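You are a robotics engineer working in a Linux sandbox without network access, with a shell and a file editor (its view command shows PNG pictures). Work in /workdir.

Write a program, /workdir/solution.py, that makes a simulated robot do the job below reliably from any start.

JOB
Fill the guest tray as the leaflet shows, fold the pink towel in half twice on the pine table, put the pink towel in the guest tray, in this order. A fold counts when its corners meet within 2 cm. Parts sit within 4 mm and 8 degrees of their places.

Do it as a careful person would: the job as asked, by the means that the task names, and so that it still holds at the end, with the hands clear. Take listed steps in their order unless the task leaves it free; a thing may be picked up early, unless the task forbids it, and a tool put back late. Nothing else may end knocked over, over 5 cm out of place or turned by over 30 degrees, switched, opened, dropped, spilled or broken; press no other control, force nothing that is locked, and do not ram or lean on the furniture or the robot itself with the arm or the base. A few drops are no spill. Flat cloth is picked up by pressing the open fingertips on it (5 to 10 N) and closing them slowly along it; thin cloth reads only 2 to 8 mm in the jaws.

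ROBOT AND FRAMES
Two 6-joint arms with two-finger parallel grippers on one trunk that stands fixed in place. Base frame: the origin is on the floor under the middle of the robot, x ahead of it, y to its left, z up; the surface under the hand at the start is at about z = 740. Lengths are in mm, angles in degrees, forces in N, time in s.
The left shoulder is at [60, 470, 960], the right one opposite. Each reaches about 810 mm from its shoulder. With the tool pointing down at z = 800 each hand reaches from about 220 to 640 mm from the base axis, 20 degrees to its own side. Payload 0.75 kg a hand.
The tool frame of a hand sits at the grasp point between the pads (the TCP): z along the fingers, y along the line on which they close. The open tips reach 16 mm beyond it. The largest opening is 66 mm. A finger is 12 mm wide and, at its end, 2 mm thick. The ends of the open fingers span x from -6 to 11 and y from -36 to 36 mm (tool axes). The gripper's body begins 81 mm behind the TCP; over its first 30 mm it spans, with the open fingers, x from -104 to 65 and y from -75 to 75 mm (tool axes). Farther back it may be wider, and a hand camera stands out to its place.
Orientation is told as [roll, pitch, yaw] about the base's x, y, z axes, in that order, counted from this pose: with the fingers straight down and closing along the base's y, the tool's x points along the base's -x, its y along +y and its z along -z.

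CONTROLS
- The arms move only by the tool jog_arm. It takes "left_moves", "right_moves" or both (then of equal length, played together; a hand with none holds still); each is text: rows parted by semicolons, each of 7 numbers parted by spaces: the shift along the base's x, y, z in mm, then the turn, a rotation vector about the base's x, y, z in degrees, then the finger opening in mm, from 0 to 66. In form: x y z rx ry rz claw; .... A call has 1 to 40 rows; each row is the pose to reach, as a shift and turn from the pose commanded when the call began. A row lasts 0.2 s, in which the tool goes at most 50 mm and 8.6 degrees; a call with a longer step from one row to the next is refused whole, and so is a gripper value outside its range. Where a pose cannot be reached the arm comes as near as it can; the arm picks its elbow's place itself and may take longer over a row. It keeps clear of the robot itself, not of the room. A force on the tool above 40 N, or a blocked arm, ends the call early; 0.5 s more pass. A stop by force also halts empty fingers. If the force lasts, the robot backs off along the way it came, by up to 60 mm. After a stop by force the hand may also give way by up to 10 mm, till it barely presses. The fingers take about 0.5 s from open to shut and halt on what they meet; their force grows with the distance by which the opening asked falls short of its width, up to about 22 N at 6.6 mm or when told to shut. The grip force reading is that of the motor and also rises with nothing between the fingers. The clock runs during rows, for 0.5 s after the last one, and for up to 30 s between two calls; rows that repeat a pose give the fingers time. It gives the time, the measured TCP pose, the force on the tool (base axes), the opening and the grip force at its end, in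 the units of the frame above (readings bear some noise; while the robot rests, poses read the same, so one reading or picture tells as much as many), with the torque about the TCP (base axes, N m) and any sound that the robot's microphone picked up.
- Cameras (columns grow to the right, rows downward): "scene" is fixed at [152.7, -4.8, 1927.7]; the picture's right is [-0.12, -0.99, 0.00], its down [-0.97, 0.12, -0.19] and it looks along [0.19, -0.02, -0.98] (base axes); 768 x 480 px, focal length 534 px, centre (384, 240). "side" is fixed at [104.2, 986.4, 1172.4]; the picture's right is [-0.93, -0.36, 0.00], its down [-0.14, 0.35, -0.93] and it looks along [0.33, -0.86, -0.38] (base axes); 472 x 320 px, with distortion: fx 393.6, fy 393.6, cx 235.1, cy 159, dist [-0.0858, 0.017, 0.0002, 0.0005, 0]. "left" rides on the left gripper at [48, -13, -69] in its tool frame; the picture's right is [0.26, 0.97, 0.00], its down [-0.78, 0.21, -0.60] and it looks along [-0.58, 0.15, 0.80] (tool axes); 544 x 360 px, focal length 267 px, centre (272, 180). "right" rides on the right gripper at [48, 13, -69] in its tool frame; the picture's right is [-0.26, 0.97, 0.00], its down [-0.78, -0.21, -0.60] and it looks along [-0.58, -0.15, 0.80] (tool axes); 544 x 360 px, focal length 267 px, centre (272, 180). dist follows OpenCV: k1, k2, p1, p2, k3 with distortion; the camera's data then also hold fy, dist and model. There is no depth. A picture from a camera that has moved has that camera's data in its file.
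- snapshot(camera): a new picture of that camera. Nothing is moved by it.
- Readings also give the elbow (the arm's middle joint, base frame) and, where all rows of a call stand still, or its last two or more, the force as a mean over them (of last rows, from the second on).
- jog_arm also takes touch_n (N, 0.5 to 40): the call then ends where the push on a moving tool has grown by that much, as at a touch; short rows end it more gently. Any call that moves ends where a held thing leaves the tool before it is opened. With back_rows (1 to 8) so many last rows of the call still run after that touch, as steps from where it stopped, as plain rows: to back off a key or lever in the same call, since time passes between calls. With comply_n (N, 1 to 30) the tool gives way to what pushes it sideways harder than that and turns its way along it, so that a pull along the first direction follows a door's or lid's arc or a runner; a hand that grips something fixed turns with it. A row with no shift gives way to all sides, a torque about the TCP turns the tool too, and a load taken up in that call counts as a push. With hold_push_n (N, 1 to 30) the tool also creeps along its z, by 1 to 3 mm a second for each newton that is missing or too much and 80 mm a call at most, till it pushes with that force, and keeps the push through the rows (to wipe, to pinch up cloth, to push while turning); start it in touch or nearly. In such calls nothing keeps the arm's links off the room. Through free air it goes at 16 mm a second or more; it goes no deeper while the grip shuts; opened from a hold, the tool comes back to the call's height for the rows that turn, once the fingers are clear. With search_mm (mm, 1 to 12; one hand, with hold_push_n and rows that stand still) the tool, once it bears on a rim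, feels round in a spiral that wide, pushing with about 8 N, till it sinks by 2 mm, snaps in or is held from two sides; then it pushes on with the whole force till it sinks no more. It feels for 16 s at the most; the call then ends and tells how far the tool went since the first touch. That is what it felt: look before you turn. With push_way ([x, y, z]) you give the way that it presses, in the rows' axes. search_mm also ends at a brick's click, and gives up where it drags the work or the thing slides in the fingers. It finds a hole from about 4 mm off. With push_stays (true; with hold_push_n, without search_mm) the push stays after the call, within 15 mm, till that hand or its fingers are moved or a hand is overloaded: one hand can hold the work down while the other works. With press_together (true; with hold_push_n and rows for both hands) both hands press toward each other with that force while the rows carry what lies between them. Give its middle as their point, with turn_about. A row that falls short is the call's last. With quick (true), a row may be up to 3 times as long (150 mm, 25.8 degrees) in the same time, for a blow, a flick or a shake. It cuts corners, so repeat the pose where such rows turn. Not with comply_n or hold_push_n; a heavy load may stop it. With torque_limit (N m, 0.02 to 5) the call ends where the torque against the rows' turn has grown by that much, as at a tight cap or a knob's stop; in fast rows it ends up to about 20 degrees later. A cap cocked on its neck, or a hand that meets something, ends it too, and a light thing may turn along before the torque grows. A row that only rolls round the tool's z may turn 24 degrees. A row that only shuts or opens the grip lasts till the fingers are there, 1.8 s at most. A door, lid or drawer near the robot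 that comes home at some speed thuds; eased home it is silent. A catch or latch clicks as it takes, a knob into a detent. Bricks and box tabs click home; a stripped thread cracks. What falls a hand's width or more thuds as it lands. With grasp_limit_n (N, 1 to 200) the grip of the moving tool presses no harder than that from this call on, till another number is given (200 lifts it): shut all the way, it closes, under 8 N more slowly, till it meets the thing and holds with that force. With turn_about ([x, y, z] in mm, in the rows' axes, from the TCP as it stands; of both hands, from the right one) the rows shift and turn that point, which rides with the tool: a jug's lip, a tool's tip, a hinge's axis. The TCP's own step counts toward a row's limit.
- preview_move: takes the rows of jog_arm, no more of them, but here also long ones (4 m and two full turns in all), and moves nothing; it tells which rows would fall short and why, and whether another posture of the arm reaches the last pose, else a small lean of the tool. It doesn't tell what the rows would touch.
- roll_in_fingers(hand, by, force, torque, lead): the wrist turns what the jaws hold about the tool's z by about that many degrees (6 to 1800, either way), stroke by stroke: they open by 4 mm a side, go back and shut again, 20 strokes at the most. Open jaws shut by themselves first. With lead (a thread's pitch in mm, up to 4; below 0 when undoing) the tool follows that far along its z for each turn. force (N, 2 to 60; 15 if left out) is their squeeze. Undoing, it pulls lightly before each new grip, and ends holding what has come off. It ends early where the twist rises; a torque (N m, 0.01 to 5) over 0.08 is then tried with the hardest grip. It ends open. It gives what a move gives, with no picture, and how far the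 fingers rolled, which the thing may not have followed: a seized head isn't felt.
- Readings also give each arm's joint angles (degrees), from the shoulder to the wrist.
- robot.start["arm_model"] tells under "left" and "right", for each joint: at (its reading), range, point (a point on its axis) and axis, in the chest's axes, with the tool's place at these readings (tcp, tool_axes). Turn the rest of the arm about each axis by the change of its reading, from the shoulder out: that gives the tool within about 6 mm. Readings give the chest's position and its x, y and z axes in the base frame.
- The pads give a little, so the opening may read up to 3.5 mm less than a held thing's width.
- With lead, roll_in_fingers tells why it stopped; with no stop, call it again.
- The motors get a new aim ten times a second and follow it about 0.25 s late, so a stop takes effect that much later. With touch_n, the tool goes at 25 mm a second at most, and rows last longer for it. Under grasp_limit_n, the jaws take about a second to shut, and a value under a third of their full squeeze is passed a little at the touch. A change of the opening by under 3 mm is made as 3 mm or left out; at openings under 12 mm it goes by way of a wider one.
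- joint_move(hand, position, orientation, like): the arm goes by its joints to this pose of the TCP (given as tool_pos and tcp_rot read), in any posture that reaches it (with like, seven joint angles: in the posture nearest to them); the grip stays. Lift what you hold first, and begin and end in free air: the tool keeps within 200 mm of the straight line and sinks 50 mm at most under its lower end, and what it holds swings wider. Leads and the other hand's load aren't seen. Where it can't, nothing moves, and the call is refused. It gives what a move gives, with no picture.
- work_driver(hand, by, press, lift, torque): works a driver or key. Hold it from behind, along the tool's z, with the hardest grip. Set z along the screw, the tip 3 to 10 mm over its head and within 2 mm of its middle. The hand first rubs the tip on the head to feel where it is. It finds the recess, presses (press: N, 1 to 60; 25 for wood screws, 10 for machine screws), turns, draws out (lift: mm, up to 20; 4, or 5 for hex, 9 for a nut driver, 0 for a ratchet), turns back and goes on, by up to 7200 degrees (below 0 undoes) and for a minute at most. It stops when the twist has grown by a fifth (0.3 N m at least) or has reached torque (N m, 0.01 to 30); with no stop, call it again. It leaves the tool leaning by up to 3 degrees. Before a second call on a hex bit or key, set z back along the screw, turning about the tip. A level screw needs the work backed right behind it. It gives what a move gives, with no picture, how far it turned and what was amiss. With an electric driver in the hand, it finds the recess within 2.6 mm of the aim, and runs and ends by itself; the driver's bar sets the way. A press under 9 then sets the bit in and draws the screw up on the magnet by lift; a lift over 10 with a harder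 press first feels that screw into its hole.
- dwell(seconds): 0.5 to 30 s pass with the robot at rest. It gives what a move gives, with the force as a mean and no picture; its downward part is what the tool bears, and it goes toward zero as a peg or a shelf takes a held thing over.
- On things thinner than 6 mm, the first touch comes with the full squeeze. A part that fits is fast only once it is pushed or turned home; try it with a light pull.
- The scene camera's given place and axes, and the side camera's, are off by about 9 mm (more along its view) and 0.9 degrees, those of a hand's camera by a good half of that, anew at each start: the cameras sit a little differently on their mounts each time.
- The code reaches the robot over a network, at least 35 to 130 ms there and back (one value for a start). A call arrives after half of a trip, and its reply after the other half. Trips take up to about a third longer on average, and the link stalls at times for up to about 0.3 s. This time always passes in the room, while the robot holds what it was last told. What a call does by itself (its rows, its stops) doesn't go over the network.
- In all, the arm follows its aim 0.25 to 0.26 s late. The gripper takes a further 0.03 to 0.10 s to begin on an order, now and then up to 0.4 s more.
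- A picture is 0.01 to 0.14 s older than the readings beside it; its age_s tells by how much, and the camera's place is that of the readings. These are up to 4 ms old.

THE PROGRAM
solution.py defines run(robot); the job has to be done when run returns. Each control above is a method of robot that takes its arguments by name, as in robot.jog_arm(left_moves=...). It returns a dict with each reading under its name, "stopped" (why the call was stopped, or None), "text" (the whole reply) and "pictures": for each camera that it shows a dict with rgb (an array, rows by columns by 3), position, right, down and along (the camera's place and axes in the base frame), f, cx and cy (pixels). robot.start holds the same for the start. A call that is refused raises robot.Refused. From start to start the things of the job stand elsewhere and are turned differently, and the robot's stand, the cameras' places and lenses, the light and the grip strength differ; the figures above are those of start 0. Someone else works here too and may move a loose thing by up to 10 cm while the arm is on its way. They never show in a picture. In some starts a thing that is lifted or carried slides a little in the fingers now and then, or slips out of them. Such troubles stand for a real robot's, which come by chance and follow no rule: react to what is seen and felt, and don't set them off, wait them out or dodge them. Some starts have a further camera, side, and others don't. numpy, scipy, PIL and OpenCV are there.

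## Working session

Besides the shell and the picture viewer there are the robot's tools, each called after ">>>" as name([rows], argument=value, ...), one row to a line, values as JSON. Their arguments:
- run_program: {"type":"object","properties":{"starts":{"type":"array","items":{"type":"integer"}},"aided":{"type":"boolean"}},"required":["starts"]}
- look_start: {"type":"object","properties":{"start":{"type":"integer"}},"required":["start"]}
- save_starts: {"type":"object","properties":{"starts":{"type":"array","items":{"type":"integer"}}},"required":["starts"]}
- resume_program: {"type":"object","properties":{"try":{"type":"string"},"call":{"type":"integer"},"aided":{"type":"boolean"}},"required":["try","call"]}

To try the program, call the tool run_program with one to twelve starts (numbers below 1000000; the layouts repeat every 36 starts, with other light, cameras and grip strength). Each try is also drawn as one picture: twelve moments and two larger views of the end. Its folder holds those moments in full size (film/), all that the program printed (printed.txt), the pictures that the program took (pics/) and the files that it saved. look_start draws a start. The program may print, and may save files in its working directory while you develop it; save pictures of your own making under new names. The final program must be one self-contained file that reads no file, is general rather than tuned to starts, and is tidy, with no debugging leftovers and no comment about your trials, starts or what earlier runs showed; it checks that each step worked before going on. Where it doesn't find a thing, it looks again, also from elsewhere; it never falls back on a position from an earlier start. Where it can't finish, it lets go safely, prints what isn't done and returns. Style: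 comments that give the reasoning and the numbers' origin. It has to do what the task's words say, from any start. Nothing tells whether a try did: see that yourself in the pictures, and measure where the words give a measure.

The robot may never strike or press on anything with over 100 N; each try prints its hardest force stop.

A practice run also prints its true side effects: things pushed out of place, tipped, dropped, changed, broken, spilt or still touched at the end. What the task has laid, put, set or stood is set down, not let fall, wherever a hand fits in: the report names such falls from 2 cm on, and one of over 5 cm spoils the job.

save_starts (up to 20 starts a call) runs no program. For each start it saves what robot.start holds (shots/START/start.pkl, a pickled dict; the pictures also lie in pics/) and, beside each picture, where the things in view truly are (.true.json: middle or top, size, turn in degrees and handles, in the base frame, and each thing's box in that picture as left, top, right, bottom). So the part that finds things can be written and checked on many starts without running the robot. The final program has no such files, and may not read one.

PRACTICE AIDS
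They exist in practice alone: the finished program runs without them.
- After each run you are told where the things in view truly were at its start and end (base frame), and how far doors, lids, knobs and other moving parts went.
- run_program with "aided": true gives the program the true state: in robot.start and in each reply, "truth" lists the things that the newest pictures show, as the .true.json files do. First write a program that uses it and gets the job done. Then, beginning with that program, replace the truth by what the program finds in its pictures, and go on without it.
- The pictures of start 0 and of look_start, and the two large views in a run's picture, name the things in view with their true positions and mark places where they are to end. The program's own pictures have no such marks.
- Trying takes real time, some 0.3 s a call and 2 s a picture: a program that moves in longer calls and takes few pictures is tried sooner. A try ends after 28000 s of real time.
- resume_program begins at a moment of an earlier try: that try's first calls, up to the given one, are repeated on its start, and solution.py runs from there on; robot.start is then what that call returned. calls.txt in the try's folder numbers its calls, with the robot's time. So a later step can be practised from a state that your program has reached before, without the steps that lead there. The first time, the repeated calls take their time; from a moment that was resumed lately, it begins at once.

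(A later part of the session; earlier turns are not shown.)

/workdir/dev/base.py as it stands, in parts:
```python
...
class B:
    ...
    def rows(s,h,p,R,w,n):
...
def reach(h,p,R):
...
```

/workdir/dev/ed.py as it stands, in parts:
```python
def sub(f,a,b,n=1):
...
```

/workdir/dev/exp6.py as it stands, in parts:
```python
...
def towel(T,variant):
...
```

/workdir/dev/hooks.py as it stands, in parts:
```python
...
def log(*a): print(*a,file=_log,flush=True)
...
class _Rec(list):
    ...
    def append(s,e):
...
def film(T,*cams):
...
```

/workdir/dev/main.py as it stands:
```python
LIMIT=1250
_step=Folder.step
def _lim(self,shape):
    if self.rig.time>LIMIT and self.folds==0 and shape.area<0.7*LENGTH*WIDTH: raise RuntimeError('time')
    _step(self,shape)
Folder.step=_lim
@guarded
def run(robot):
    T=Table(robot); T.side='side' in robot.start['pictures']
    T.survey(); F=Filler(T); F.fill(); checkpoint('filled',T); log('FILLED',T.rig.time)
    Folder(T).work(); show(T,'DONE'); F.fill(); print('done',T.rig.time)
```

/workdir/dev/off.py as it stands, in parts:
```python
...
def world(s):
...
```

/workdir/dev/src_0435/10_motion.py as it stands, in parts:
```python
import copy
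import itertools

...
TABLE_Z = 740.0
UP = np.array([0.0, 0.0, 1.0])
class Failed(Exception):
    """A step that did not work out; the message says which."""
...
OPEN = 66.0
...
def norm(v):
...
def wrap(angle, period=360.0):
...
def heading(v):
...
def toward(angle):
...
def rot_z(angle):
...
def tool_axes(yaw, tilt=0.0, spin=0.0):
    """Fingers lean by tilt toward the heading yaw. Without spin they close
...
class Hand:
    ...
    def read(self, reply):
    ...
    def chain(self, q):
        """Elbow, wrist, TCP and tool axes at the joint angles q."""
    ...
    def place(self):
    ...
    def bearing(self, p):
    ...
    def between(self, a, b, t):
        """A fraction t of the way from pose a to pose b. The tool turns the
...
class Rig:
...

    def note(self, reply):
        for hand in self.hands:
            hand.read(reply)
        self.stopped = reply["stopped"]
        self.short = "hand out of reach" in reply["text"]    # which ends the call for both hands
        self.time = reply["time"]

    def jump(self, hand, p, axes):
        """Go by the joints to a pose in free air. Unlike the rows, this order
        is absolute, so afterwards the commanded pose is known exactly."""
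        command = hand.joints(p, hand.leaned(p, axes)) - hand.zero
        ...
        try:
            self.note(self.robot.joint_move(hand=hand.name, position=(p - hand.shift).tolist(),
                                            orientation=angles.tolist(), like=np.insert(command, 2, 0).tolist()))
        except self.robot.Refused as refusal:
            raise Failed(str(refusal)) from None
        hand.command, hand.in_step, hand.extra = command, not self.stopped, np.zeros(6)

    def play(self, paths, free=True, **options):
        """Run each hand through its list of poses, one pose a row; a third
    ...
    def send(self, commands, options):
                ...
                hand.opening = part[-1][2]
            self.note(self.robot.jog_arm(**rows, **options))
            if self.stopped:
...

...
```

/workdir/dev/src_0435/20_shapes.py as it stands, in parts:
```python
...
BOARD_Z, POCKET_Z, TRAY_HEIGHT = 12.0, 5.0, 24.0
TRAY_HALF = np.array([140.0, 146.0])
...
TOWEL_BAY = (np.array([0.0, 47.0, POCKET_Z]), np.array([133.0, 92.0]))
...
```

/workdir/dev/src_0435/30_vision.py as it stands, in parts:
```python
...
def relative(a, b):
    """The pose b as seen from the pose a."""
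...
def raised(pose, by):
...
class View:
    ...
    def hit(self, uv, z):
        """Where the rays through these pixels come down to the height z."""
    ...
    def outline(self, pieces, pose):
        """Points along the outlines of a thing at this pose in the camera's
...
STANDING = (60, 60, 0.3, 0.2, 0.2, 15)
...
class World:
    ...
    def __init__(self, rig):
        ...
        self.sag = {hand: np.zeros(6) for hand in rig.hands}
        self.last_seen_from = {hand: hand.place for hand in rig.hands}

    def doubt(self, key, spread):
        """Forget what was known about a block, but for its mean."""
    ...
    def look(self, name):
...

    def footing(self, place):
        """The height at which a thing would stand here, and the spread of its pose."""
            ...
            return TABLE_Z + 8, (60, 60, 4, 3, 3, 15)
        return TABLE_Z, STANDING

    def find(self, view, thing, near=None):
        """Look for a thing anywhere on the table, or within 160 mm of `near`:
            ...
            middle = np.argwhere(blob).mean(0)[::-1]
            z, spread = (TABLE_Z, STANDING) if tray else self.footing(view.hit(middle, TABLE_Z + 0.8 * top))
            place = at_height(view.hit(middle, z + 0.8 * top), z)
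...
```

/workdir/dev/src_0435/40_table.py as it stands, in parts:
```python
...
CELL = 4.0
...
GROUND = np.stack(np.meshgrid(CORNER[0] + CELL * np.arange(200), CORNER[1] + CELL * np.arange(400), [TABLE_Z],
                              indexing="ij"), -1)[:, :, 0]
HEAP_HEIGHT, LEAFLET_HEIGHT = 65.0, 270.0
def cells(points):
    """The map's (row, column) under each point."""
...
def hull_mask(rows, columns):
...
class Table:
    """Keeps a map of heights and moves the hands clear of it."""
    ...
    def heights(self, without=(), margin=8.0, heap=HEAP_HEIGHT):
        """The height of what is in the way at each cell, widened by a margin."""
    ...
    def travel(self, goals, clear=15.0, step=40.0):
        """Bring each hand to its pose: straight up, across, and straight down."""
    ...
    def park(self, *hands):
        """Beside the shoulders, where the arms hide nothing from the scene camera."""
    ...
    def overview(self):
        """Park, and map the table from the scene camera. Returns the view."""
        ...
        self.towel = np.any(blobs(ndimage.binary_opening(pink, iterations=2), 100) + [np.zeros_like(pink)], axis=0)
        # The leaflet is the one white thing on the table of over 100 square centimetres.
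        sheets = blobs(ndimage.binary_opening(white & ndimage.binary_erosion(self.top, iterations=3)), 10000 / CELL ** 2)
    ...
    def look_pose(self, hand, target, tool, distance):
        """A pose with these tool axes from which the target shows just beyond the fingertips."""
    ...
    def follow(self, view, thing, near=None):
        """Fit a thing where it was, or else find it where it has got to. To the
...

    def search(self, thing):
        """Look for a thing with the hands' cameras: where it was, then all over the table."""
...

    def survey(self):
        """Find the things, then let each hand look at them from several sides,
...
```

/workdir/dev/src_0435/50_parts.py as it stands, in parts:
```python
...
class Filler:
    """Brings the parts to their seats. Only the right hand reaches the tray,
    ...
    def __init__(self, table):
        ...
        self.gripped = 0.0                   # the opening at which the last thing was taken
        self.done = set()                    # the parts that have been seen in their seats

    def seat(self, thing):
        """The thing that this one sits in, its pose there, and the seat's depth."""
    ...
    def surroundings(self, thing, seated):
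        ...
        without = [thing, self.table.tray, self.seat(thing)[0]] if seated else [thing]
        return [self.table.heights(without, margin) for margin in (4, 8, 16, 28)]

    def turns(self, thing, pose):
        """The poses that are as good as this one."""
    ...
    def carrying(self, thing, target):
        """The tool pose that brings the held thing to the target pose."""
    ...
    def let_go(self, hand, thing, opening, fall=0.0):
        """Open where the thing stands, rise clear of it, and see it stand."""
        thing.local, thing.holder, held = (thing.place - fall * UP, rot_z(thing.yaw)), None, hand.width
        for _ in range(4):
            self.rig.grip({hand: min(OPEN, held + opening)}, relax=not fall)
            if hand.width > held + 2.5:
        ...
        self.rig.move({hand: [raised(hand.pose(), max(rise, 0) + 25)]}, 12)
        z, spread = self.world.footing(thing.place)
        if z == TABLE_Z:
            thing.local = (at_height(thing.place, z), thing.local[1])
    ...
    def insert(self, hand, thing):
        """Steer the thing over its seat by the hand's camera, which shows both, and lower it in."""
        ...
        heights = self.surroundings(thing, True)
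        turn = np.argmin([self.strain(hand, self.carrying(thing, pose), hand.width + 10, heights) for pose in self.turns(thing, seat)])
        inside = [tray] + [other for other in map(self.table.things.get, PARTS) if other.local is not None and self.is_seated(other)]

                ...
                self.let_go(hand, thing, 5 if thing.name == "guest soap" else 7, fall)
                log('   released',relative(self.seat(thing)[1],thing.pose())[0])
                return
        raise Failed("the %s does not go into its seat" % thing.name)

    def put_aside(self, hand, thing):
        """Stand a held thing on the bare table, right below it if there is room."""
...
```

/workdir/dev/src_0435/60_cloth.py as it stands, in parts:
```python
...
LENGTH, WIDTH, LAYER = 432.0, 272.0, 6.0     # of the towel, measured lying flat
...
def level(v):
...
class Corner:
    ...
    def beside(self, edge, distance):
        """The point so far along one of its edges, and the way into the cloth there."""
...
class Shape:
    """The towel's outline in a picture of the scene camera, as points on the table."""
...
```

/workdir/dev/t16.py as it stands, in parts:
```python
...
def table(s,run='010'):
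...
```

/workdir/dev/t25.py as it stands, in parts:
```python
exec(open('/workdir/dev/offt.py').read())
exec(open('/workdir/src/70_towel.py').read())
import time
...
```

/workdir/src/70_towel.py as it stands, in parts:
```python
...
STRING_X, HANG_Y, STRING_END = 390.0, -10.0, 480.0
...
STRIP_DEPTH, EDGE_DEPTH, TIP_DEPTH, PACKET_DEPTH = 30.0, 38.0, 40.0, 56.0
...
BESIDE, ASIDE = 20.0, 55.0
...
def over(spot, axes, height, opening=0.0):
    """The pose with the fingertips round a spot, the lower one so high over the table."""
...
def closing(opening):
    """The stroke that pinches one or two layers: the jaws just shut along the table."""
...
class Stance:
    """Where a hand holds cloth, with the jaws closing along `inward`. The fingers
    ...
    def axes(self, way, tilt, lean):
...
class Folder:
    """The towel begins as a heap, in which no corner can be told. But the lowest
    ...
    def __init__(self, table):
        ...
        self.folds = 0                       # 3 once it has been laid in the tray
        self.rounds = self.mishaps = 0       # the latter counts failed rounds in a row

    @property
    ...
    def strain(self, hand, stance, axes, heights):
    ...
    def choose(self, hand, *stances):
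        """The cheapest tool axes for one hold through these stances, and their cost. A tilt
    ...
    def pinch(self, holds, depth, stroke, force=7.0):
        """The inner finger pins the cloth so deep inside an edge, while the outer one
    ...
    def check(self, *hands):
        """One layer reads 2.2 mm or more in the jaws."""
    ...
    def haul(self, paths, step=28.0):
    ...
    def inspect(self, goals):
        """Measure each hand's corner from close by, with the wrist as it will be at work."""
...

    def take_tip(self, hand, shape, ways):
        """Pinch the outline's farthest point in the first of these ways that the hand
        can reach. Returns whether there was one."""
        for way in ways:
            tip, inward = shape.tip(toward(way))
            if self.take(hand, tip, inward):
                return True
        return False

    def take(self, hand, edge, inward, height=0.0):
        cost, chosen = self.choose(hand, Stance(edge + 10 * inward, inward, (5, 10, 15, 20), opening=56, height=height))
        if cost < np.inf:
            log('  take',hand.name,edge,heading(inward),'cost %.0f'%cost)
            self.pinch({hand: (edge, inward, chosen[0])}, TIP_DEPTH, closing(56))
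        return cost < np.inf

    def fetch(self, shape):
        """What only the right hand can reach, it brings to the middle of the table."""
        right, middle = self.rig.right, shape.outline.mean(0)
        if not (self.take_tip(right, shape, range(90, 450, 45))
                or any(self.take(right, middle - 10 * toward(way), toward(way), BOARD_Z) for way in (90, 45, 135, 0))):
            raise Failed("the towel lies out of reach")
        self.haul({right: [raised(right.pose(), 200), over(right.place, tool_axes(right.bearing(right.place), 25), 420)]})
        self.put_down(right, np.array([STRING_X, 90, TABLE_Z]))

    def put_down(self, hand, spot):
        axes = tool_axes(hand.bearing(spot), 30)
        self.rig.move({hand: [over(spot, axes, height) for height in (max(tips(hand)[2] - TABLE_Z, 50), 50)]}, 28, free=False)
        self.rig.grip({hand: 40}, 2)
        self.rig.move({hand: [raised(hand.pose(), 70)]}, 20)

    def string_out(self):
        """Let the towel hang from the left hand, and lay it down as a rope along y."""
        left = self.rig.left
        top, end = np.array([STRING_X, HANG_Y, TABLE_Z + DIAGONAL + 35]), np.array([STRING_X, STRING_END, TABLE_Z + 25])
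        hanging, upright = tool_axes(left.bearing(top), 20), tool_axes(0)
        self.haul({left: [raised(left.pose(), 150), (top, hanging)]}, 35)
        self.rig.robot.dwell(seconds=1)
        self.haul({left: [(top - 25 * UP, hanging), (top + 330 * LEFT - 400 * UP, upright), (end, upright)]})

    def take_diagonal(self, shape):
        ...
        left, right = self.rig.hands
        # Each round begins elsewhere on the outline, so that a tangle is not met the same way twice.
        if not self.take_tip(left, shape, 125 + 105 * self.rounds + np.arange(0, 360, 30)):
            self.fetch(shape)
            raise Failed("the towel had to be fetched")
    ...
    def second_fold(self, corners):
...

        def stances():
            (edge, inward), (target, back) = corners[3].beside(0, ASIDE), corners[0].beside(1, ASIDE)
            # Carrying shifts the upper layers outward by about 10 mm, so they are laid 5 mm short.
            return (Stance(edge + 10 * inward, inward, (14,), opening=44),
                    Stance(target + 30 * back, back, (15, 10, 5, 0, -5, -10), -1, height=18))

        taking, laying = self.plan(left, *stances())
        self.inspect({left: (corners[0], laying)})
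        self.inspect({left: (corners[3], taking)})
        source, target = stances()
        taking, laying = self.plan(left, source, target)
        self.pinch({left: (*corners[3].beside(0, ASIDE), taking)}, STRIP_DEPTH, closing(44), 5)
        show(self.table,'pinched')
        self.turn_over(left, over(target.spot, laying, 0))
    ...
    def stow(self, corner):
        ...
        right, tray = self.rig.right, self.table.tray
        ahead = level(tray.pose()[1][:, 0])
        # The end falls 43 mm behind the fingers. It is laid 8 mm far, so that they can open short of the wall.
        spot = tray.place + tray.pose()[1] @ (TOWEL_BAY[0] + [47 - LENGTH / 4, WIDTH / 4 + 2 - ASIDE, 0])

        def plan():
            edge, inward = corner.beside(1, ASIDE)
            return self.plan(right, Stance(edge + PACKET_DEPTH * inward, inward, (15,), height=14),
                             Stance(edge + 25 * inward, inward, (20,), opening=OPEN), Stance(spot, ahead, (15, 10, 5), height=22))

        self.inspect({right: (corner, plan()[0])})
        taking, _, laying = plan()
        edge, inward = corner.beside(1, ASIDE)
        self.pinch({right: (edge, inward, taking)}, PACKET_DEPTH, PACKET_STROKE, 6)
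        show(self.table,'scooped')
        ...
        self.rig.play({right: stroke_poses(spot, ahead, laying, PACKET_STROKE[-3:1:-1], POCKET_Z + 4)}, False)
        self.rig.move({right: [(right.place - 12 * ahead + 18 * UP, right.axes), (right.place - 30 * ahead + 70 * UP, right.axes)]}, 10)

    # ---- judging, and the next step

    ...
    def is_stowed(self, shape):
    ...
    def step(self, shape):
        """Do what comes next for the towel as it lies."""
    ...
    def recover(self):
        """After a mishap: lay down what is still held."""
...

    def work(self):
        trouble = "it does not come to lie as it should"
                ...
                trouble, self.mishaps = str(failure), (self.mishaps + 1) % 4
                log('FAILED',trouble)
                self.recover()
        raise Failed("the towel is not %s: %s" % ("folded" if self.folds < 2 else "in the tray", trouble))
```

```bash
cd /workdir; python3 - <<'E'
exec(open('/workdir/dev/ed.py').read())
# --- parts on the towel
f='30_vision.py'
sub(f,'''        self.last_seen_from = {hand: hand.place for hand in rig.hands}
''','''        self.last_seen_from = {hand: hand.place for hand in rig.hands}
        self.heap = np.zeros(GROUND.shape[:2], bool)     # where the towel may lie under a thing
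''')
sub(f,'def footing(self, place):','def footing(self, place, dropped=False):')
sub(f,'''        return TABLE_Z, STANDING
''','''        if dropped and self.heap[cells(place)]:
            return TABLE_Z + 20, (60, 60, 15, 12, 12, 15)
        return TABLE_Z, STANDING
''')
sub(f,'self.footing(view.hit(middle, TABLE_Z + 0.8 * top))','self.footing(view.hit(middle, TABLE_Z + 0.8 * top), thing.dropped)')
f='40_table.py'
sub(f,'''        # The leaflet is the one white''','''        self.world.heap = hull_mask(*np.nonzero(self.towel)) if self.towel.any() else self.towel
        # The leaflet is the one white''')
between(f,'    def search(self','    def survey(','''    def tour(self, first=None):
        """Views of the hands' cameras from all over the table, beginning at a place."""
        spots = [np.array([x, y, TABLE_Z]) for y in range(-500, 501, 250) for x in (400, 640)]
        if first is not None:
            spots = [first] + sorted(spots, key=lambda spot: norm(spot - first))
        for spot in spots:
            hand = self.rig.left if spot[1] > 0 else self.rig.right
            self.park(*(other for other in self.rig.hands if other is not hand))
            self.travel({hand: self.look_pose(hand, spot, tool_axes(hand.bearing(spot), 10), 340)}, 50)
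            yield self.world.look(hand.name)

    def search(self, thing):
        if not any(self.follow(view, thing) for view in self.tour(thing.local and thing.place)):
            raise Failed("the %s is not to be seen" % thing.name)

''')
f='50_parts.py'
sub(f,'''        self.done = set()  ''','''        self.spurned = []                    # the hand's headings at which this part would not go in
        self.done = set()  ''')
sub(f,'''        return [self.table.heights(without, margin) for margin in (4, 8, 16, 28)]''','''        # The towel gives way round a thing that has fallen onto it.
        heap = 0 if thing.dropped and self.world.heap[cells(thing.place)] else HEAP_HEIGHT
        return [self.table.heights(without, margin, heap) for margin in (4, 8, 16, 28)]''')
sub(f,'''        turn = np.argmin([self.strain(hand, self.carrying(thing, pose), hand.width + 10, heights) for pose in self.turns(thing, seat)])
''','''        # A shadow beside the tray can pass for its edge, so a new attempt is made with a new view.
        turn = np.argmin([self.strain(hand, pose, hand.width + 10, heights)
                          + sum(20 for old in self.spurned if abs(wrap(heading(pose[1][:, 1]) - old)) < 40)
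                          for pose in (self.carrying(thing, pose) for pose in self.turns(thing, seat))])
''')
sub(f,'''                log('   released',relative(self.seat(thing)[1],thing.pose())[0])
                return
''','''                log('   released',relative(self.seat(thing)[1],thing.pose())[0])
                self.spurned = []
                return
        self.spurned.append(heading(hand.axes[:, 1]))
''')
sub(f,'''        thing.local, thing.holder, held = (thing.place - fall * UP, rot_z(thing.yaw)), None, hand.width
''','''        thing.local, thing.holder, held = (thing.place - fall * UP, rot_z(thing.yaw)), None, hand.width
        thing.dropped = False
''')
sub(f,'''                z, spread = self.world.footing(thing.place)
                if hand.width > 1.5''','''                thing.dropped = True
                z, spread = self.world.footing(thing.place, True)
                if hand.width > 1.5''')
f='10_motion.py'
sub(f,'''        try:
            self.note(self.robot.joint_move(hand=hand.name, position=(p - hand.shift).tolist(),
                                            orientation=angles.tolist(), like=np.insert(command, 2, 0).tolist()))
        except self.robot.Refused as refusal:
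            raise Failed(str(refusal)) from None
''','''        self.order(self.robot.joint_move, hand=hand.name, position=(p - hand.shift).tolist(),
                   orientation=angles.tolist(), like=np.insert(command, 2, 0).tolist())
''')
sub(f,"self.note(self.robot.jog_arm(**rows, **options))","self.order(self.robot.jog_arm, **rows, **options)")
sub(f,'''    def note(self, reply):
''','''    def order(self, control, **arguments):
        try:
            reply = control(**arguments)
        except self.robot.Refused as refusal:
            raise Failed(str(refusal)) from None
''')
f='70_towel.py'
between(f,'    def take_tip(self','    def put_down(self','''    def take_tip(self, hand, shape, ways):
        """Pinch the outline's farthest point in the first of these ways that the hand
        can reach. Returns whether there was one."""
        for way in ways:
            tip, inward = shape.tip(toward(way))
            cost, chosen = self.choose(hand, Stance(tip + 10 * inward, inward, (5, 10, 15, 20), opening=56))
            if cost < np.inf:
                log('  take',hand.name,tip,heading(inward),'cost %.0f'%cost)
                self.pinch({hand: (tip, inward, chosen[0])}, TIP_DEPTH, closing(56))
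                return True
        return False

    def take_ridge(self, hand, shape):
        """Press both fingers on the cloth, well inside its outline, and shut them evenly.
        A sweep from the edge would drag the tray along. Returns whether a place was in reach."""
        inside = CELL * ndimage.distance_transform_edt(self.table.towel & (self.table.heights(heap=0, margin=20) < TABLE_Z + BOARD_Z))
        for least, turn in itertools.product((0.9, 0.5), 50 * self.rounds + np.arange(0, 180, 45)):
            spots = GROUND[inside > least * inside.max()]
            for spot in spots[np.argsort(np.linalg.norm(spots - hand.shoulder, axis=1))[:1]]:
                cost, chosen = self.choose(hand, Stance(spot, toward(turn), (0,), opening=OPEN, height=BOARD_Z + 2))
                if cost < np.inf:
                    log('  ridge',spot,turn)
                    pose = over(spot, chosen[0], HEAP_HEIGHT, OPEN)
                    self.table.travel({hand: (*pose, OPEN)}, 20)
                    # The push finds the cloth at 16 mm/s or more, which takes up to 20 rows.
                    self.rig.play({hand: [(*pose, opening) for opening in [OPEN] * 21 + [*np.linspace(OPEN, 0, 12)]]}, False,
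                                  hold_push_n=8, push_way=[0, 0, -1])
                    self.rig.jump(hand, *raised(hand.pose(), 30))
                    self.check(hand)
                    return True
        return False

    def fetch(self, shape):
        """What lies on the tray, or out of the left hand's reach, the right one brings to the middle of the table."""
        right = self.rig.right
        if not (not self.on_tray(shape) and self.take_tip(right, shape, range(90, 450, 45))
                or self.take_ridge(right, shape) or self.take_tip(right, shape, range(90, 450, 45))):
            raise Failed("the towel lies out of reach")
        # It is lifted clear of the bottles before it goes sideways.
        self.haul({right: [raised(right.pose(), 200), over(right.place, tool_axes(right.bearing(right.place), 25), 480)]})
        self.put_down(right, np.array([STRING_X, 110, TABLE_Z]))

    def on_tray(self, shape):
        inside = (shape.outline - self.table.tray.place) @ self.table.tray.pose()[1]
        return (np.abs(inside[:, :2]) < TRAY_HALF - 20).all(1).any()

''')
sub(f,'''        # Each round begins elsewhere on the outline, so that a tangle is not met the same way twice.
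        if not self.take_tip(left, shape, 125 + 105 * self.rounds + np.arange(0, 360, 30)):
''','''        # After a failed round it lies along y. Taken by its ends again, it would keep the same tangle.
        first = 180 + (35, -20, 0, 20, -35)[self.rounds % 5] if self.rounds else 125
        if self.on_tray(shape) or not self.take_tip(left, shape, first + np.arange(0, 360, 30)):
''')
sub(f,'''        ahead = level(tray.pose()[1][:, 0])
        # The end falls 43 mm behind the fingers. It is laid 8 mm far, so that they can open short of the wall.
        spot = tray.place + tray.pose()[1] @ (TOWEL_BAY[0] + [47 - LENGTH / 4, WIDTH / 4 + 2 - ASIDE, 0])

        def plan():
            edge, inward = corner.beside(1, ASIDE)
            return self.plan(right, Stance(edge + PACKET_DEPTH * inward, inward, (15,), height=14),
                             Stance(edge + 25 * inward, inward, (20,), opening=OPEN), Stance(spot, ahead, (15, 10, 5), height=22))

        self.inspect({right: (corner, plan()[0])})
        taking, _, laying = plan()
        edge, inward = corner.beside(1, ASIDE)
''','''
        def stances():
            edge, inward = corner.beside(1, ASIDE)
            # The end falls 43 mm behind the fingers. It is laid a little far, so that they can open short of the wall.
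            spot = tray.place + tray.pose()[1] @ (TOWEL_BAY[0] + [47 - LENGTH / 4, WIDTH / 4 + 2 - ASIDE, 0])
            return (Stance(edge + PACKET_DEPTH * inward, inward, (15,), height=14), Stance(edge + 25 * inward, inward, (20,), opening=OPEN),
                    Stance(spot, level(tray.pose()[1][:, 0]), (15, 10, 5), height=22))

        self.inspect({right: (corner, self.plan(right, *stances())[0])})
        self.table.follow(self.world.look("scene"), tray)
        taking, _, laying = self.plan(right, *stances())
        (edge, inward), spot, ahead = corner.beside(1, ASIDE), stances()[2].spot, stances()[2].inward
''')
between(f,'    def work(self','                self.mishaps = 0\n','''    def find(self):
        """The towel's shape as the scene camera shows it, or else a hand's."""
        view = self.table.overview()
        self.table.follow(view, self.table.tray)
        for view in itertools.chain([view], self.table.tour()):
            with contextlib.suppress(Failed):
                return Shape(view)
        raise Failed("the towel is not to be seen")

    def work(self):
        trouble = "it does not come to lie as it should"
        for self.rounds in range(30):
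            shape = self.find()
            self.centre = shape.outline.mean(0)
            if self.folds == 3 and self.is_stowed(shape):
                return
            try:
                self.step(shape)
''')
sub(f,'''                log('FAILED',trouble)
                self.recover()''','''                log('FAILED',trouble)
                with contextlib.suppress(Failed):
                    self.recover()''')
sub('10_motion.py','import copy\n','import contextlib\nimport copy\n')
E
grep -n "handled" src/30_vision.py; grep -n "copy\.\|optimize\.\|ConvexHull" src/*.py | cut -c1-120; cat dev/ed.py
```

```text
57:        self.handled = False
455:            stances = [rot_z(last)] + [rot_z(yaw) @ rot_y(90) for yaw in range(0, 360 * thing.handled, 12)]
src/10_motion.py:8:from scipy.spatial import ConvexHull
def sub(f,a,b,n=1):
    f='/workdir/src/'+f; s=open(f).read(); assert s.count(a)>=1,(f,a); open(f,'w').write(s.replace(a,b) if n==0 else s.replace(a,b,n))
def between(f,a,b,new):
    f='/workdir/src/'+f; s=open(f).read(); i=s.index(a); j=s.index(b,i) if b else len(s); open(f,'w').write(s[:i]+new+s[j:])
```

```bash
cd /workdir; python3 - <<'E'
exec(open('/workdir/dev/ed.py').read())
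sub('30_vision.py',"        self.handled = False\n","        self.handled = self.dropped = False\n")
sub('70_towel.py',"""        self.rounds = self.mishaps = 0 ""","""        self.centre = None                   # of the towel, as last seen lying
        self.rounds = self.mishaps = 0 """)
sub('70_towel.py',"""(right.place - 30 * ahead + 70 * UP, right.axes)]}, 10)
""","""(right.place - 30 * ahead + 70 * UP, right.axes)]}, 10)
        self.table.travel({right:(*self.table.look_pose(right,spot-43*ahead+30*np.cross(UP,ahead),tool_axes(-35,15),170),OPEN)},20); film(self.table,'right')
""")
E
cat > src/80_run.py <<'E'


# --------------------------------------------------------------------------
# The job
# --------------------------------------------------------------------------

def run(robot):
    table = Table(robot)
    filler, folder = Filler(table), Folder(table)
    nothing = "the tray is not filled, and the towel is neither folded nor in the tray"
    # The last step only looks, unless the towel has disturbed a part.
    for step, worker, undone in ((table.survey, filler, nothing), (filler.fill, filler, nothing),
                                 (folder.work, folder, "the towel does not lie folded in the tray"),
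                                 (filler.fill, filler, "a part has left its place in the tray")):
        try:
            step()
        except Failed as failure:
            with contextlib.suppress(Failed):
                worker.recover()
                table.park()
            print("Not done: %s (%s)." % (undone, failure))
            return
    print("Done: the tray is filled, and the folded towel lies in it.")
E
grep -n "copy\b\|optimize\|ConvexHull" src/*.py | cut -c1-120; dev/build.sh dev/main.py; cat dev/ts.py | head -30
```

```text
src/10_motion.py:2:import copy
src/10_motion.py:7:from scipy import ndimage, optimize
src/10_motion.py:8:from scipy.spatial import ConvexHull
src/30_vision.py:397:        link = self.cov[:, free].copy()
src/30_vision.py:456:        before, trials = (thing.local, thing.holder, self.cov.copy()), []
src/50_parts.py:230:        first, cov = thing.local, world.cov.copy()
import sys,re
r=sys.argv[1]
import glob
starts=sys.argv[2:] or sorted((d.split('start')[1] for d in glob.glob(f'/workdir/runs/{r}_start*')),key=int)
for s in starts:
    out='== %s'%s; on=False
    for l in open(f'/workdir/runs/{r}_start{s}/log.txt'):
        l=l.strip()
        if l.startswith(('FILLED','RESUMED')): on=True; out+=' filled %.0f'%float(l.split()[1])
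        if l.startswith('Traceback'): out+=' CRASH'
        if l.startswith('FAILED'): out+=' !'+l[7:45]
        if not on: continue
        if l.startswith('LOOK'): n=l.split()[1]
        elif l.startswith('STEP'):
            m=re.search(r'(pairs|stack).*?\] ?(max \d+)? ?(?=\[[0-9.]+, [0-9.]+\]$)',l)
            out+='\n#%s f%s a%s %s'%(n,l.split()[2],l.split()[4],re.search(r'\[.*?\]',l).group().replace('None','-').replace(' ',''))+(' '+m.group().replace(' ','') if m else '')
        elif l.startswith('strung'): out+=' s'+l.split()[1]
        elif l.startswith('triangle'): out+=' T'
        elif l.startswith('apex'): out+=l.split()[1][0]+re.search(r'\[.*?\] .',l).group().replace('] ',']')
        elif l.startswith('closed'): out+=' '+'/'.join(re.findall(r'\(([0-9.]+),',l))
        elif l.startswith('variant'): out+=' v'+l.split()[1]
        elif l.startswith('TRIAL'): out+='t'
        elif l.startswith('STOP'): out+=' STOP'
        elif l.startswith('half'): out+=' half'+''.join(x[0] for x in re.findall('True|False',l))
        elif l.startswith('inspect'): out+=' i'+l.split()[2]
        elif l.startswith('NOTE'): out+=' '+l[5:]
        elif l.startswith('DONE'): out+='\nDONE '+l[5:].replace(', ',',')
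    print(out)
```

>>> run_program(starts=[1,4,8,10,11,15,19,22,28,31,33,34], aided=true)

```text
start 1: the program ran to its end; ended at 668 s after 452 calls; force stops 0; side effects: none; picture: runs/052_start1/film.png
truly, at the start (base frame, mm): soap dish middle [330.0, 393.0, 750.0], turned 160.0 degrees; guest soap middle [630.0, 375.0, 752.0], turned 109.0 degrees; tumbler middle [612.0, 119.0, 784.0], turned 130.0 degrees; guest lotion middle [288.0, 227.0, 780.0], turned -5.0 degrees; guest shampoo middle [355.0, 212.0, 780.0], turned 168.0 degrees; pink towel middle [447.0, -31.0, 760.0], its own corners [[339.0, -60.0, 743.0], [439.0, -106.0, 743.0], [590.0, -128.0, 743.0], [355.0, -52.0, 793.0]], 28% lying open; pine table top [615.0, -100.0, 740.0], turned -90.0 degrees; guest tray top [445.0, -338.0, 745.0], turned -90.0 degrees; guest tray middle [445.0, -385.0, 752.0], turned -90.0 degrees
truly, at the end (base frame, mm): soap dish middle [365.0, -481.0, 755.0], turned 89.0 degrees; guest soap middle [367.0, -482.0, 761.0], turned -91.0 degrees; tumbler middle [532.0, -482.0, 789.0], turned 47.0 degrees; guest lotion middle [456.0, -459.0, 784.0], turned 6.0 degrees; guest shampoo middle [457.0, -501.0, 784.0], turned 121.0 degrees; pink towel middle [439.0, -322.0, 760.0], its own corners [[344.0, -269.0, 778.0], [353.0, -274.0, 787.0], [324.0, -282.0, 748.0], [325.0, -275.0, 765.0]], 25% lying open; pine table top [615.0, -100.0, 740.0], turned -90.0 degrees; guest tray top [444.0, -338.0, 745.0], turned -90.0 degrees; guest tray middle [444.0, -385.0, 752.0], turned -90.0 degrees
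done 667.5

start 4: the program ran to its end; ended at 639 s after 448 calls; force stops 0; side effects: none; picture: runs/052_start4/film.png
truly, at the start (base frame, mm): soap dish middle [551.0, 453.0, 750.0], turned 176.0 degrees; guest soap middle [316.0, 325.0, 752.0], turned 105.0 degrees; tumbler middle [638.0, 233.0, 784.0], turned 129.0 degrees; guest lotion middle [389.0, 279.0, 780.0], turned -3.0 degrees; guest shampoo middle [430.0, 379.0, 780.0], turned -54.0 degrees; pink towel middle [373.0, 56.0, 760.0], its own corners [[255.0, 74.0, 743.0], [342.0, -9.0, 743.0], [492.0, -76.0, 743.0], [277.0, 60.0, 775.0]], 29% lying open; pine table top [565.0, 0.0, 740.0], turned -90.0 degrees; guest tray top [395.0, -238.0, 745.0], turned -90.0 degrees; guest tray middle [395.0, -285.0, 752.0], turned -90.0 degrees
truly, at the end (base frame, mm): soap dish middle [319.0, -381.0, 755.0], turned -90.0 degrees; guest soap middle [319.0, -382.0, 761.0], turned -90.0 degrees; tumbler middle [485.0, -382.0, 789.0], turned 41.0 degrees; guest lotion middle [409.0, -358.0, 784.0], turned -5.0 degrees; guest shampoo middle [407.0, -402.0, 784.0], turned -155.0 degrees; pink towel middle [378.0, -230.0, 762.0], its own corners [[299.0, -174.0, 784.0], [279.0, -171.0, 767.0], [284.0, -164.0, 756.0], [285.0, -177.0, 748.0]], 25% lying open; pine table top [565.0, 0.0, 740.0], turned -90.0 degrees; guest tray top [395.0, -238.0, 745.0], turned -90.0 degrees
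done 638.8

start 8: the program ran to its end; ended at 761 s after 508 calls; force stops 1, the hardest at 40 N; side effects: none; picture: runs/052_start8/film.png
truly, at the start (base frame, mm): soap dish middle [556.0, 274.0, 750.0], turned -5.0 degrees; guest soap middle [486.0, 82.0, 752.0], turned -83.0 degrees; tumbler middle [408.0, 173.0, 784.0], turned 67.0 degrees; guest lotion middle [572.0, 44.0, 780.0], turned 13.0 degrees; guest shampoo middle [663.0, 209.0, 780.0], turned 106.0 degrees; pink towel middle [423.0, -109.0, 762.0], its own corners [[310.0, -150.0, 743.0], [410.0, -184.0, 743.0], [566.0, -193.0, 743.0], [328.0, -137.0, 783.0]], 29% lying open; pine table top [565.0, -150.0, 740.0], turned -90.0 degrees; guest tray top [395.0, -388.0, 745.0], turned -90.0 degrees; guest tray middle [395.0, -435.0, 752.0], turned -90.0 degrees
truly, at the end (base frame, mm): soap dish middle [318.0, -531.0, 755.0], turned -90.0 degrees; guest soap middle [318.0, -531.0, 761.0], turned 90.0 degrees; tumbler middle [486.0, -530.0, 789.0], turned -39.0 degrees; guest lotion middle [406.0, -511.0, 784.0], turned -4.0 degrees; guest shampoo middle [406.0, -552.0, 784.0], turned 7.0 degrees; pink towel middle [380.0, -373.0, 761.0], its own corners [[284.0, -309.0, 748.0], [281.0, -321.0, 748.0], [292.0, -328.0, 786.0], [275.0, -321.0, 768.0]], 25% lying open; pine table top [565.0, -150.0, 740.0], turned -90.0 degrees; guest tray top [395.0, -388.0, 745.0], turned -90.0 degrees; guest tray middle [395.0, -435.0, 752.0], turned -90.0 degrees
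done 760.0

start 10: the program ran to its end; ended at 834 s after 571 calls; force stops 0; side effects: none; picture: runs/052_start10/film.png
truly, at the start (base frame, mm): soap dish middle [520.0, 258.0, 750.0], turned -17.0 degrees; guest soap middle [521.0, 474.0, 752.0], turned -128.0 degrees; tumbler middle [651.0, 465.0, 784.0], turned -172.0 degrees; guest lotion middle [362.0, 330.0, 780.0], turned 31.0 degrees; guest shampoo middle [613.0, 313.0, 780.0], turned -31.0 degrees; pink towel middle [408.0, 81.0, 761.0], its own corners [[297.0, 76.0, 743.0], [391.0, 5.0, 743.0], [535.0, -41.0, 745.0], [322.0, 79.0, 798.0]], 26% lying open; pine table top [565.0, 0.0, 740.0], turned -90.0 degrees; guest tray top [395.0, -238.0, 745.0], turned -90.0 degrees; guest tray middle [395.0, -285.0, 752.0], turned -90.0 degrees
truly, at the end (base frame, mm): soap dish middle [317.0, -380.0, 755.0], turned -91.0 degrees; guest soap middle [316.0, -380.0, 761.0], turned 88.0 degrees; tumbler middle [485.0, -378.0, 789.0], turned 115.0 degrees; guest lotion middle [409.0, -358.0, 784.0], turned 25.0 degrees; guest shampoo middle [408.0, -399.0, 784.0], turned -136.0 degrees; pink towel middle [396.0, -229.0, 758.0], its own corners [[288.0, -171.0, 758.0], [299.0, -168.0, 763.0], [284.0, -201.0, 749.0], [288.0, -172.0, 752.0]], 26% lying open; pine table top [565.0, 0.0, 740.0], turned -90.0 degrees; guest tray top [396.0, -236.0, 745.0], turned -90.0 degrees
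done 833.3

start 11: the program ran to its end; ended at 669 s after 453 calls; force stops 0; side effects: none; picture: runs/052_start11/film.png
truly, at the start (base frame, mm): soap dish middle [422.0, 241.0, 750.0], turned -94.0 degrees; guest soap middle [464.0, 489.0, 752.0], turned 149.0 degrees; tumbler middle [542.0, 189.0, 784.0], turned -94.0 degrees; guest lotion middle [351.0, 309.0, 780.0], turned 138.0 degrees; guest shampoo middle [559.0, 289.0, 780.0], turned 134.0 degrees; pink towel middle [459.0, -15.0, 762.0], its own corners [[350.0, -48.0, 743.0], [449.0, -90.0, 743.0], [609.0, -107.0, 743.0], [364.0, -36.0, 792.0]], 28% lying open; pine table top [565.0, -50.0, 740.0], turned -90.0 degrees; guest tray top [395.0, -288.0, 745.0], turned -90.0 degrees; guest tray middle [395.0, -335.0, 752.0], turned -90.0 degrees
truly, at the end (base frame, mm): soap dish middle [315.0, -432.0, 755.0], turned 90.0 degrees; guest soap middle [315.0, -433.0, 761.0], turned -90.0 degrees; tumbler middle [483.0, -432.0, 789.0], turned 160.0 degrees; guest lotion middle [405.0, -411.0, 784.0], turned 124.0 degrees; guest shampoo middle [407.0, -453.0, 784.0], turned 30.0 degrees; pink towel middle [397.0, -276.0, 759.0], its own corners [[305.0, -210.0, 764.0], [286.0, -222.0, 760.0], [294.0, -221.0, 753.0], [297.0, -229.0, 748.0]], 25% lying open; pine table top [565.0, -50.0, 740.0], turned -90.0 degrees; guest tray top [395.0, -288.0, 745.0], turned -90.0 degrees; guest tray middle [395.0, -335.0, 752.0], turned -90.0 degrees
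done 668.2

start 15: the program ran to its end; ended at 608 s after 438 calls; force stops 0; side effects: none; picture: runs/052_start15/film.png
truly, at the start (base frame, mm): soap dish middle [492.0, 400.0, 750.0], turned 144.0 degrees; guest soap middle [415.0, 508.0, 752.0], turned 102.0 degrees; tumbler middle [285.0, 174.0, 784.0], turned -10.0 degrees; guest lotion middle [485.0, 220.0, 780.0], turned -130.0 degrees; guest shampoo middle [527.0, 158.0, 780.0], turned 143.0 degrees; pink towel middle [477.0, 41.0, 760.0], its own corners [[370.0, 13.0, 743.0], [460.0, -31.0, 743.0], [628.0, -46.0, 743.0], [382.0, 26.0, 790.0]], 28% lying open; pine table top [565.0, -50.0, 740.0], turned -90.0 degrees; guest tray top [395.0, -288.0, 745.0], turned -90.0 degrees; guest tray middle [395.0, -335.0, 752.0], turned -90.0 degrees
truly, at the end (base frame, mm): soap dish middle [316.0, -431.0, 755.0], turned -90.0 degrees; guest soap middle [316.0, -431.0, 761.0], turned -90.0 degrees; tumbler middle [485.0, -432.0, 789.0], turned -92.0 degrees; guest lotion middle [408.0, -411.0, 784.0], turned -110.0 degrees; guest shampoo middle [407.0, -453.0, 784.0], turned -14.0 degrees; pink towel middle [390.0, -276.0, 758.0], its own corners [[298.0, -220.0, 776.0], [283.0, -220.0, 758.0], [301.0, -212.0, 754.0], [280.0, -224.0, 750.0]], 26% lying open; pine table top [565.0, -50.0, 740.0], turned -90.0 degrees; guest tray top [395.0, -288.0, 745.0], turned -90.0 degrees; guest tray middle [395.0, -335.0, 752.0], turned -90.0 degrees
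done 607.6

start 19: the program ran to its end; ended at 617 s after 444 calls; force stops 0; side effects: none; picture: runs/052_start19/film.png
truly, at the start (base frame, mm): soap dish middle [745.0, 307.0, 750.0], turned 26.0 degrees; guest soap middle [507.0, 456.0, 752.0], turned -106.0 degrees; tumbler middle [296.0, 244.0, 784.0], turned 37.0 degrees; guest lotion middle [680.0, 153.0, 780.0], turned 63.0 degrees; guest shampoo middle [328.0, 381.0, 780.0], turned -128.0 degrees; pink towel middle [371.0, 58.0, 759.0], its own corners [[262.0, 54.0, 743.0], [348.0, -17.0, 743.0], [503.0, -65.0, 743.0], [282.0, 63.0, 801.0]], 27% lying open; pine table top [565.0, 0.0, 740.0], turned -90.0 degrees; guest tray top [395.0, -238.0, 745.0], turned -90.0 degrees; guest tray middle [395.0, -285.0, 752.0], turned -90.0 degrees
truly, at the end (base frame, mm): soap dish middle [317.0, -380.0, 755.0], turned -90.0 degrees; guest soap middle [315.0, -380.0, 761.0], turned 87.0 degrees; tumbler middle [484.0, -383.0, 789.0], turned -37.0 degrees; guest lotion middle [407.0, -360.0, 784.0], turned 67.0 degrees; guest shampoo middle [406.0, -403.0, 784.0], turned 121.0 degrees; pink towel middle [394.0, -226.0, 758.0], its own corners [[298.0, -175.0, 772.0], [281.0, -168.0, 759.0], [279.0, -172.0, 751.0], [290.0, -190.0, 748.0]], 26% lying open; pine table top [565.0, 0.0, 740.0], turned -90.0 degrees; guest tray top [395.0, -238.0, 745.0], turned -90.0 degrees
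done 616.4

start 22: the program ran to its end; ended at 624 s after 432 calls; force stops 0; side effects: none; picture: runs/052_start22/film.png
truly, at the start (base frame, mm): soap dish middle [304.0, 416.0, 750.0], turned -41.0 degrees; guest soap middle [324.0, 250.0, 752.0], turned -60.0 degrees; tumbler middle [420.0, 472.0, 784.0], turned -129.0 degrees; guest lotion middle [311.0, 327.0, 780.0], turned -70.0 degrees; guest shampoo middle [432.0, 225.0, 780.0], turned 76.0 degrees; pink towel middle [437.0, 64.0, 760.0], its own corners [[319.0, 70.0, 743.0], [405.0, 3.0, 743.0], [567.0, -51.0, 743.0], [340.0, 53.0, 789.0]], 28% lying open; pine table top [565.0, -50.0, 740.0], turned -90.0 degrees; guest tray top [395.0, -288.0, 745.0], turned -90.0 degrees; guest tray middle [395.0, -335.0, 752.0], turned -90.0 degrees
truly, at the end (base frame, mm): soap dish middle [317.0, -431.0, 755.0], turned 90.0 degrees; guest soap middle [318.0, -431.0, 761.0], turned -89.0 degrees; tumbler middle [483.0, -429.0, 789.0], turned 92.0 degrees; guest lotion middle [406.0, -409.0, 784.0], turned -74.0 degrees; guest shampoo middle [405.0, -452.0, 784.0], turned 48.0 degrees; pink towel middle [392.0, -277.0, 758.0], its own corners [[298.0, -223.0, 769.0], [279.0, -229.0, 764.0], [283.0, -226.0, 753.0], [285.0, -240.0, 748.0]], 26% lying open; pine table top [565.0, -50.0, 740.0], turned -90.0 degrees; guest tray top [395.0, -287.0, 745.0], turned -90.0 degrees; guest tray middle [394.0, -334.0, 752.0], turned -90.0 degrees
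done 623.7

start 28: the program ran to its end; ended at 720 s after 473 calls; force stops 0; side effects: none; picture: runs/052_start28/film.png
truly, at the start (base frame, mm): soap dish middle [327.0, 360.0, 750.0], turned -29.0 degrees; guest soap middle [562.0, 230.0, 752.0], turned 68.0 degrees; tumbler middle [572.0, 447.0, 784.0], turned 109.0 degrees; guest lotion middle [739.0, 264.0, 780.0], turned 57.0 degrees; guest shampoo middle [584.0, 352.0, 780.0], turned -27.0 degrees; pink towel middle [459.0, 59.0, 761.0], its own corners [[362.0, 0.0, 743.0], [452.0, -19.0, 749.0], [607.0, -21.0, 744.0], [373.0, 28.0, 797.0]], 28% lying open; pine table top [615.0, 0.0, 740.0], turned -90.0 degrees; guest tray top [445.0, -238.0, 745.0], turned -90.0 degrees; guest tray middle [445.0, -285.0, 752.0], turned -90.0 degrees
truly, at the end (base frame, mm): soap dish middle [367.0, -382.0, 755.0], turned 89.0 degrees; guest soap middle [366.0, -381.0, 761.0], turned -90.0 degrees; tumbler middle [535.0, -379.0, 789.0], turned 0.0 degrees; guest lotion middle [456.0, -360.0, 784.0], turned 87.0 degrees; guest shampoo middle [457.0, -402.0, 784.0], turned -126.0 degrees; pink towel middle [433.0, -222.0, 760.0], its own corners [[344.0, -166.0, 774.0], [328.0, -169.0, 757.0], [341.0, -162.0, 752.0], [328.0, -183.0, 748.0]], 25% lying open; pine table top [615.0, 0.0, 740.0], turned -90.0 degrees; guest tray top [445.0, -238.0, 745.0], turned -90.0 degrees
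done 719.1

start 31: the program ran to its end; ended at 1284 s after 741 calls; force stops 0; side effects: none; picture: runs/052_start31/film.png
truly, at the start (base frame, mm): soap dish middle [572.0, 203.0, 750.0], turned -84.0 degrees; guest soap middle [377.0, 369.0, 752.0], turned 89.0 degrees; tumbler middle [351.0, 255.0, 784.0], turned -21.0 degrees; guest lotion middle [462.0, 406.0, 780.0], turned -59.0 degrees; guest shampoo middle [553.0, 352.0, 780.0], turned -167.0 degrees; pink towel middle [417.0, 15.0, 762.0], its own corners [[317.0, -40.0, 743.0], [407.0, -64.0, 748.0], [557.0, -61.0, 745.0], [329.0, -11.0, 797.0]], 28% lying open; pine table top [565.0, -50.0, 740.0], turned -90.0 degrees; guest tray top [395.0, -288.0, 745.0], turned -90.0 degrees; guest tray middle [395.0, -335.0, 752.0], turned -90.0 degrees
truly, at the end (base frame, mm): soap dish middle [318.0, -431.0, 755.0], turned 90.0 degrees; guest soap middle [316.0, -429.0, 761.0], turned -89.0 degrees; tumbler middle [484.0, -430.0, 789.0], turned -134.0 degrees; guest lotion middle [408.0, -410.0, 784.0], turned -87.0 degrees; guest shampoo middle [406.0, -452.0, 784.0], turned 107.0 degrees; pink towel middle [431.0, 200.0, 749.0], its own corners [[398.0, 279.0, 748.0], [345.0, 427.0, 743.0], [328.0, -3.0, 745.0], [389.0, 46.0, 748.0]], 63% lying open; pine table top [565.0, -50.0, 740.0], turned -90.0 degrees; guest tray top [395.0, -288.0, 745.0], turned -90.0 degrees; guest tray middle [395.0, -335.0, 752.0], turned -90.0 degrees
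CRASH RuntimeError('time')

start 33: the program ran to its end; ended at 1012 s after 684 calls; force stops 0; side effects: none; picture: runs/052_start33/film.png
truly, at the start (base frame, mm): soap dish middle [404.0, 342.0, 750.0], turned -146.0 degrees; guest soap middle [668.0, 273.0, 752.0], turned -70.0 degrees; tumbler middle [513.0, 388.0, 784.0], turned 21.0 degrees; guest lotion middle [670.0, 358.0, 780.0], turned -163.0 degrees; guest shampoo middle [525.0, 164.0, 780.0], turned 116.0 degrees; pink towel middle [458.0, 51.0, 761.0], its own corners [[368.0, -19.0, 743.0], [472.0, -28.0, 749.0], [612.0, -25.0, 743.0], [384.0, 11.0, 804.0]], 26% lying open; pine table top [615.0, -50.0, 740.0], turned -90.0 degrees; guest tray top [445.0, -288.0, 745.0], turned -90.0 degrees; guest tray middle [445.0, -335.0, 752.0], turned -90.0 degrees
truly, at the end (base frame, mm): soap dish middle [367.0, -431.0, 755.0], turned 90.0 degrees; guest soap middle [366.0, -431.0, 761.0], turned -90.0 degrees; tumbler middle [538.0, -430.0, 789.0], turned 140.0 degrees; guest lotion middle [458.0, -411.0, 784.0], turned 166.0 degrees; guest shampoo middle [459.0, -452.0, 784.0], turned -49.0 degrees; pink towel middle [443.0, -274.0, 759.0], its own corners [[335.0, -219.0, 765.0], [354.0, -209.0, 775.0], [333.0, -234.0, 748.0], [333.0, -224.0, 757.0]], 25% lying open; pine table top [615.0, -50.0, 740.0], turned -90.0 degrees; guest tray top [446.0, -288.0, 745.0], turned -90.0 degrees
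done 1011.8

start 34: the program ran to its end; ended at 762 s after 506 calls; force stops 0; side effects: none; picture: runs/052_start34/film.png
truly, at the start (base frame, mm): soap dish middle [502.0, 282.0, 750.0], turned 121.0 degrees; guest soap middle [426.0, 400.0, 752.0], turned -121.0 degrees; tumbler middle [701.0, 259.0, 784.0], turned 177.0 degrees; guest lotion middle [396.0, 236.0, 780.0], turned -126.0 degrees; guest shampoo middle [598.0, 225.0, 780.0], turned -76.0 degrees; pink towel middle [411.0, 22.0, 761.0], its own corners [[298.0, 12.0, 743.0], [412.0, -59.0, 743.0], [573.0, -57.0, 743.0], [319.0, -14.0, 801.0]], 28% lying open; pine table top [565.0, -50.0, 740.0], turned -90.0 degrees; guest tray top [395.0, -288.0, 745.0], turned -90.0 degrees; guest tray middle [395.0, -335.0, 752.0], turned -90.0 degrees
truly, at the end (base frame, mm): soap dish middle [318.0, -431.0, 755.0], turned 90.0 degrees; guest soap middle [317.0, -434.0, 761.0], turned 91.0 degrees; tumbler middle [485.0, -431.0, 789.0], turned 75.0 degrees; guest lotion middle [408.0, -410.0, 784.0], turned -160.0 degrees; guest shampoo middle [408.0, -453.0, 784.0], turned -177.0 degrees; pink towel middle [387.0, -273.0, 759.0], its own corners [[294.0, -225.0, 750.0], [276.0, -223.0, 765.0], [273.0, -226.0, 772.0], [297.0, -220.0, 785.0]], 26% lying open; pine table top [565.0, -50.0, 740.0], turned -90.0 degrees; guest tray top [395.0, -288.0, 745.0], turned -90.0 degrees; guest tray middle [395.0, -335.0, 752.0], turned -90.0 degrees
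done 762.1
```

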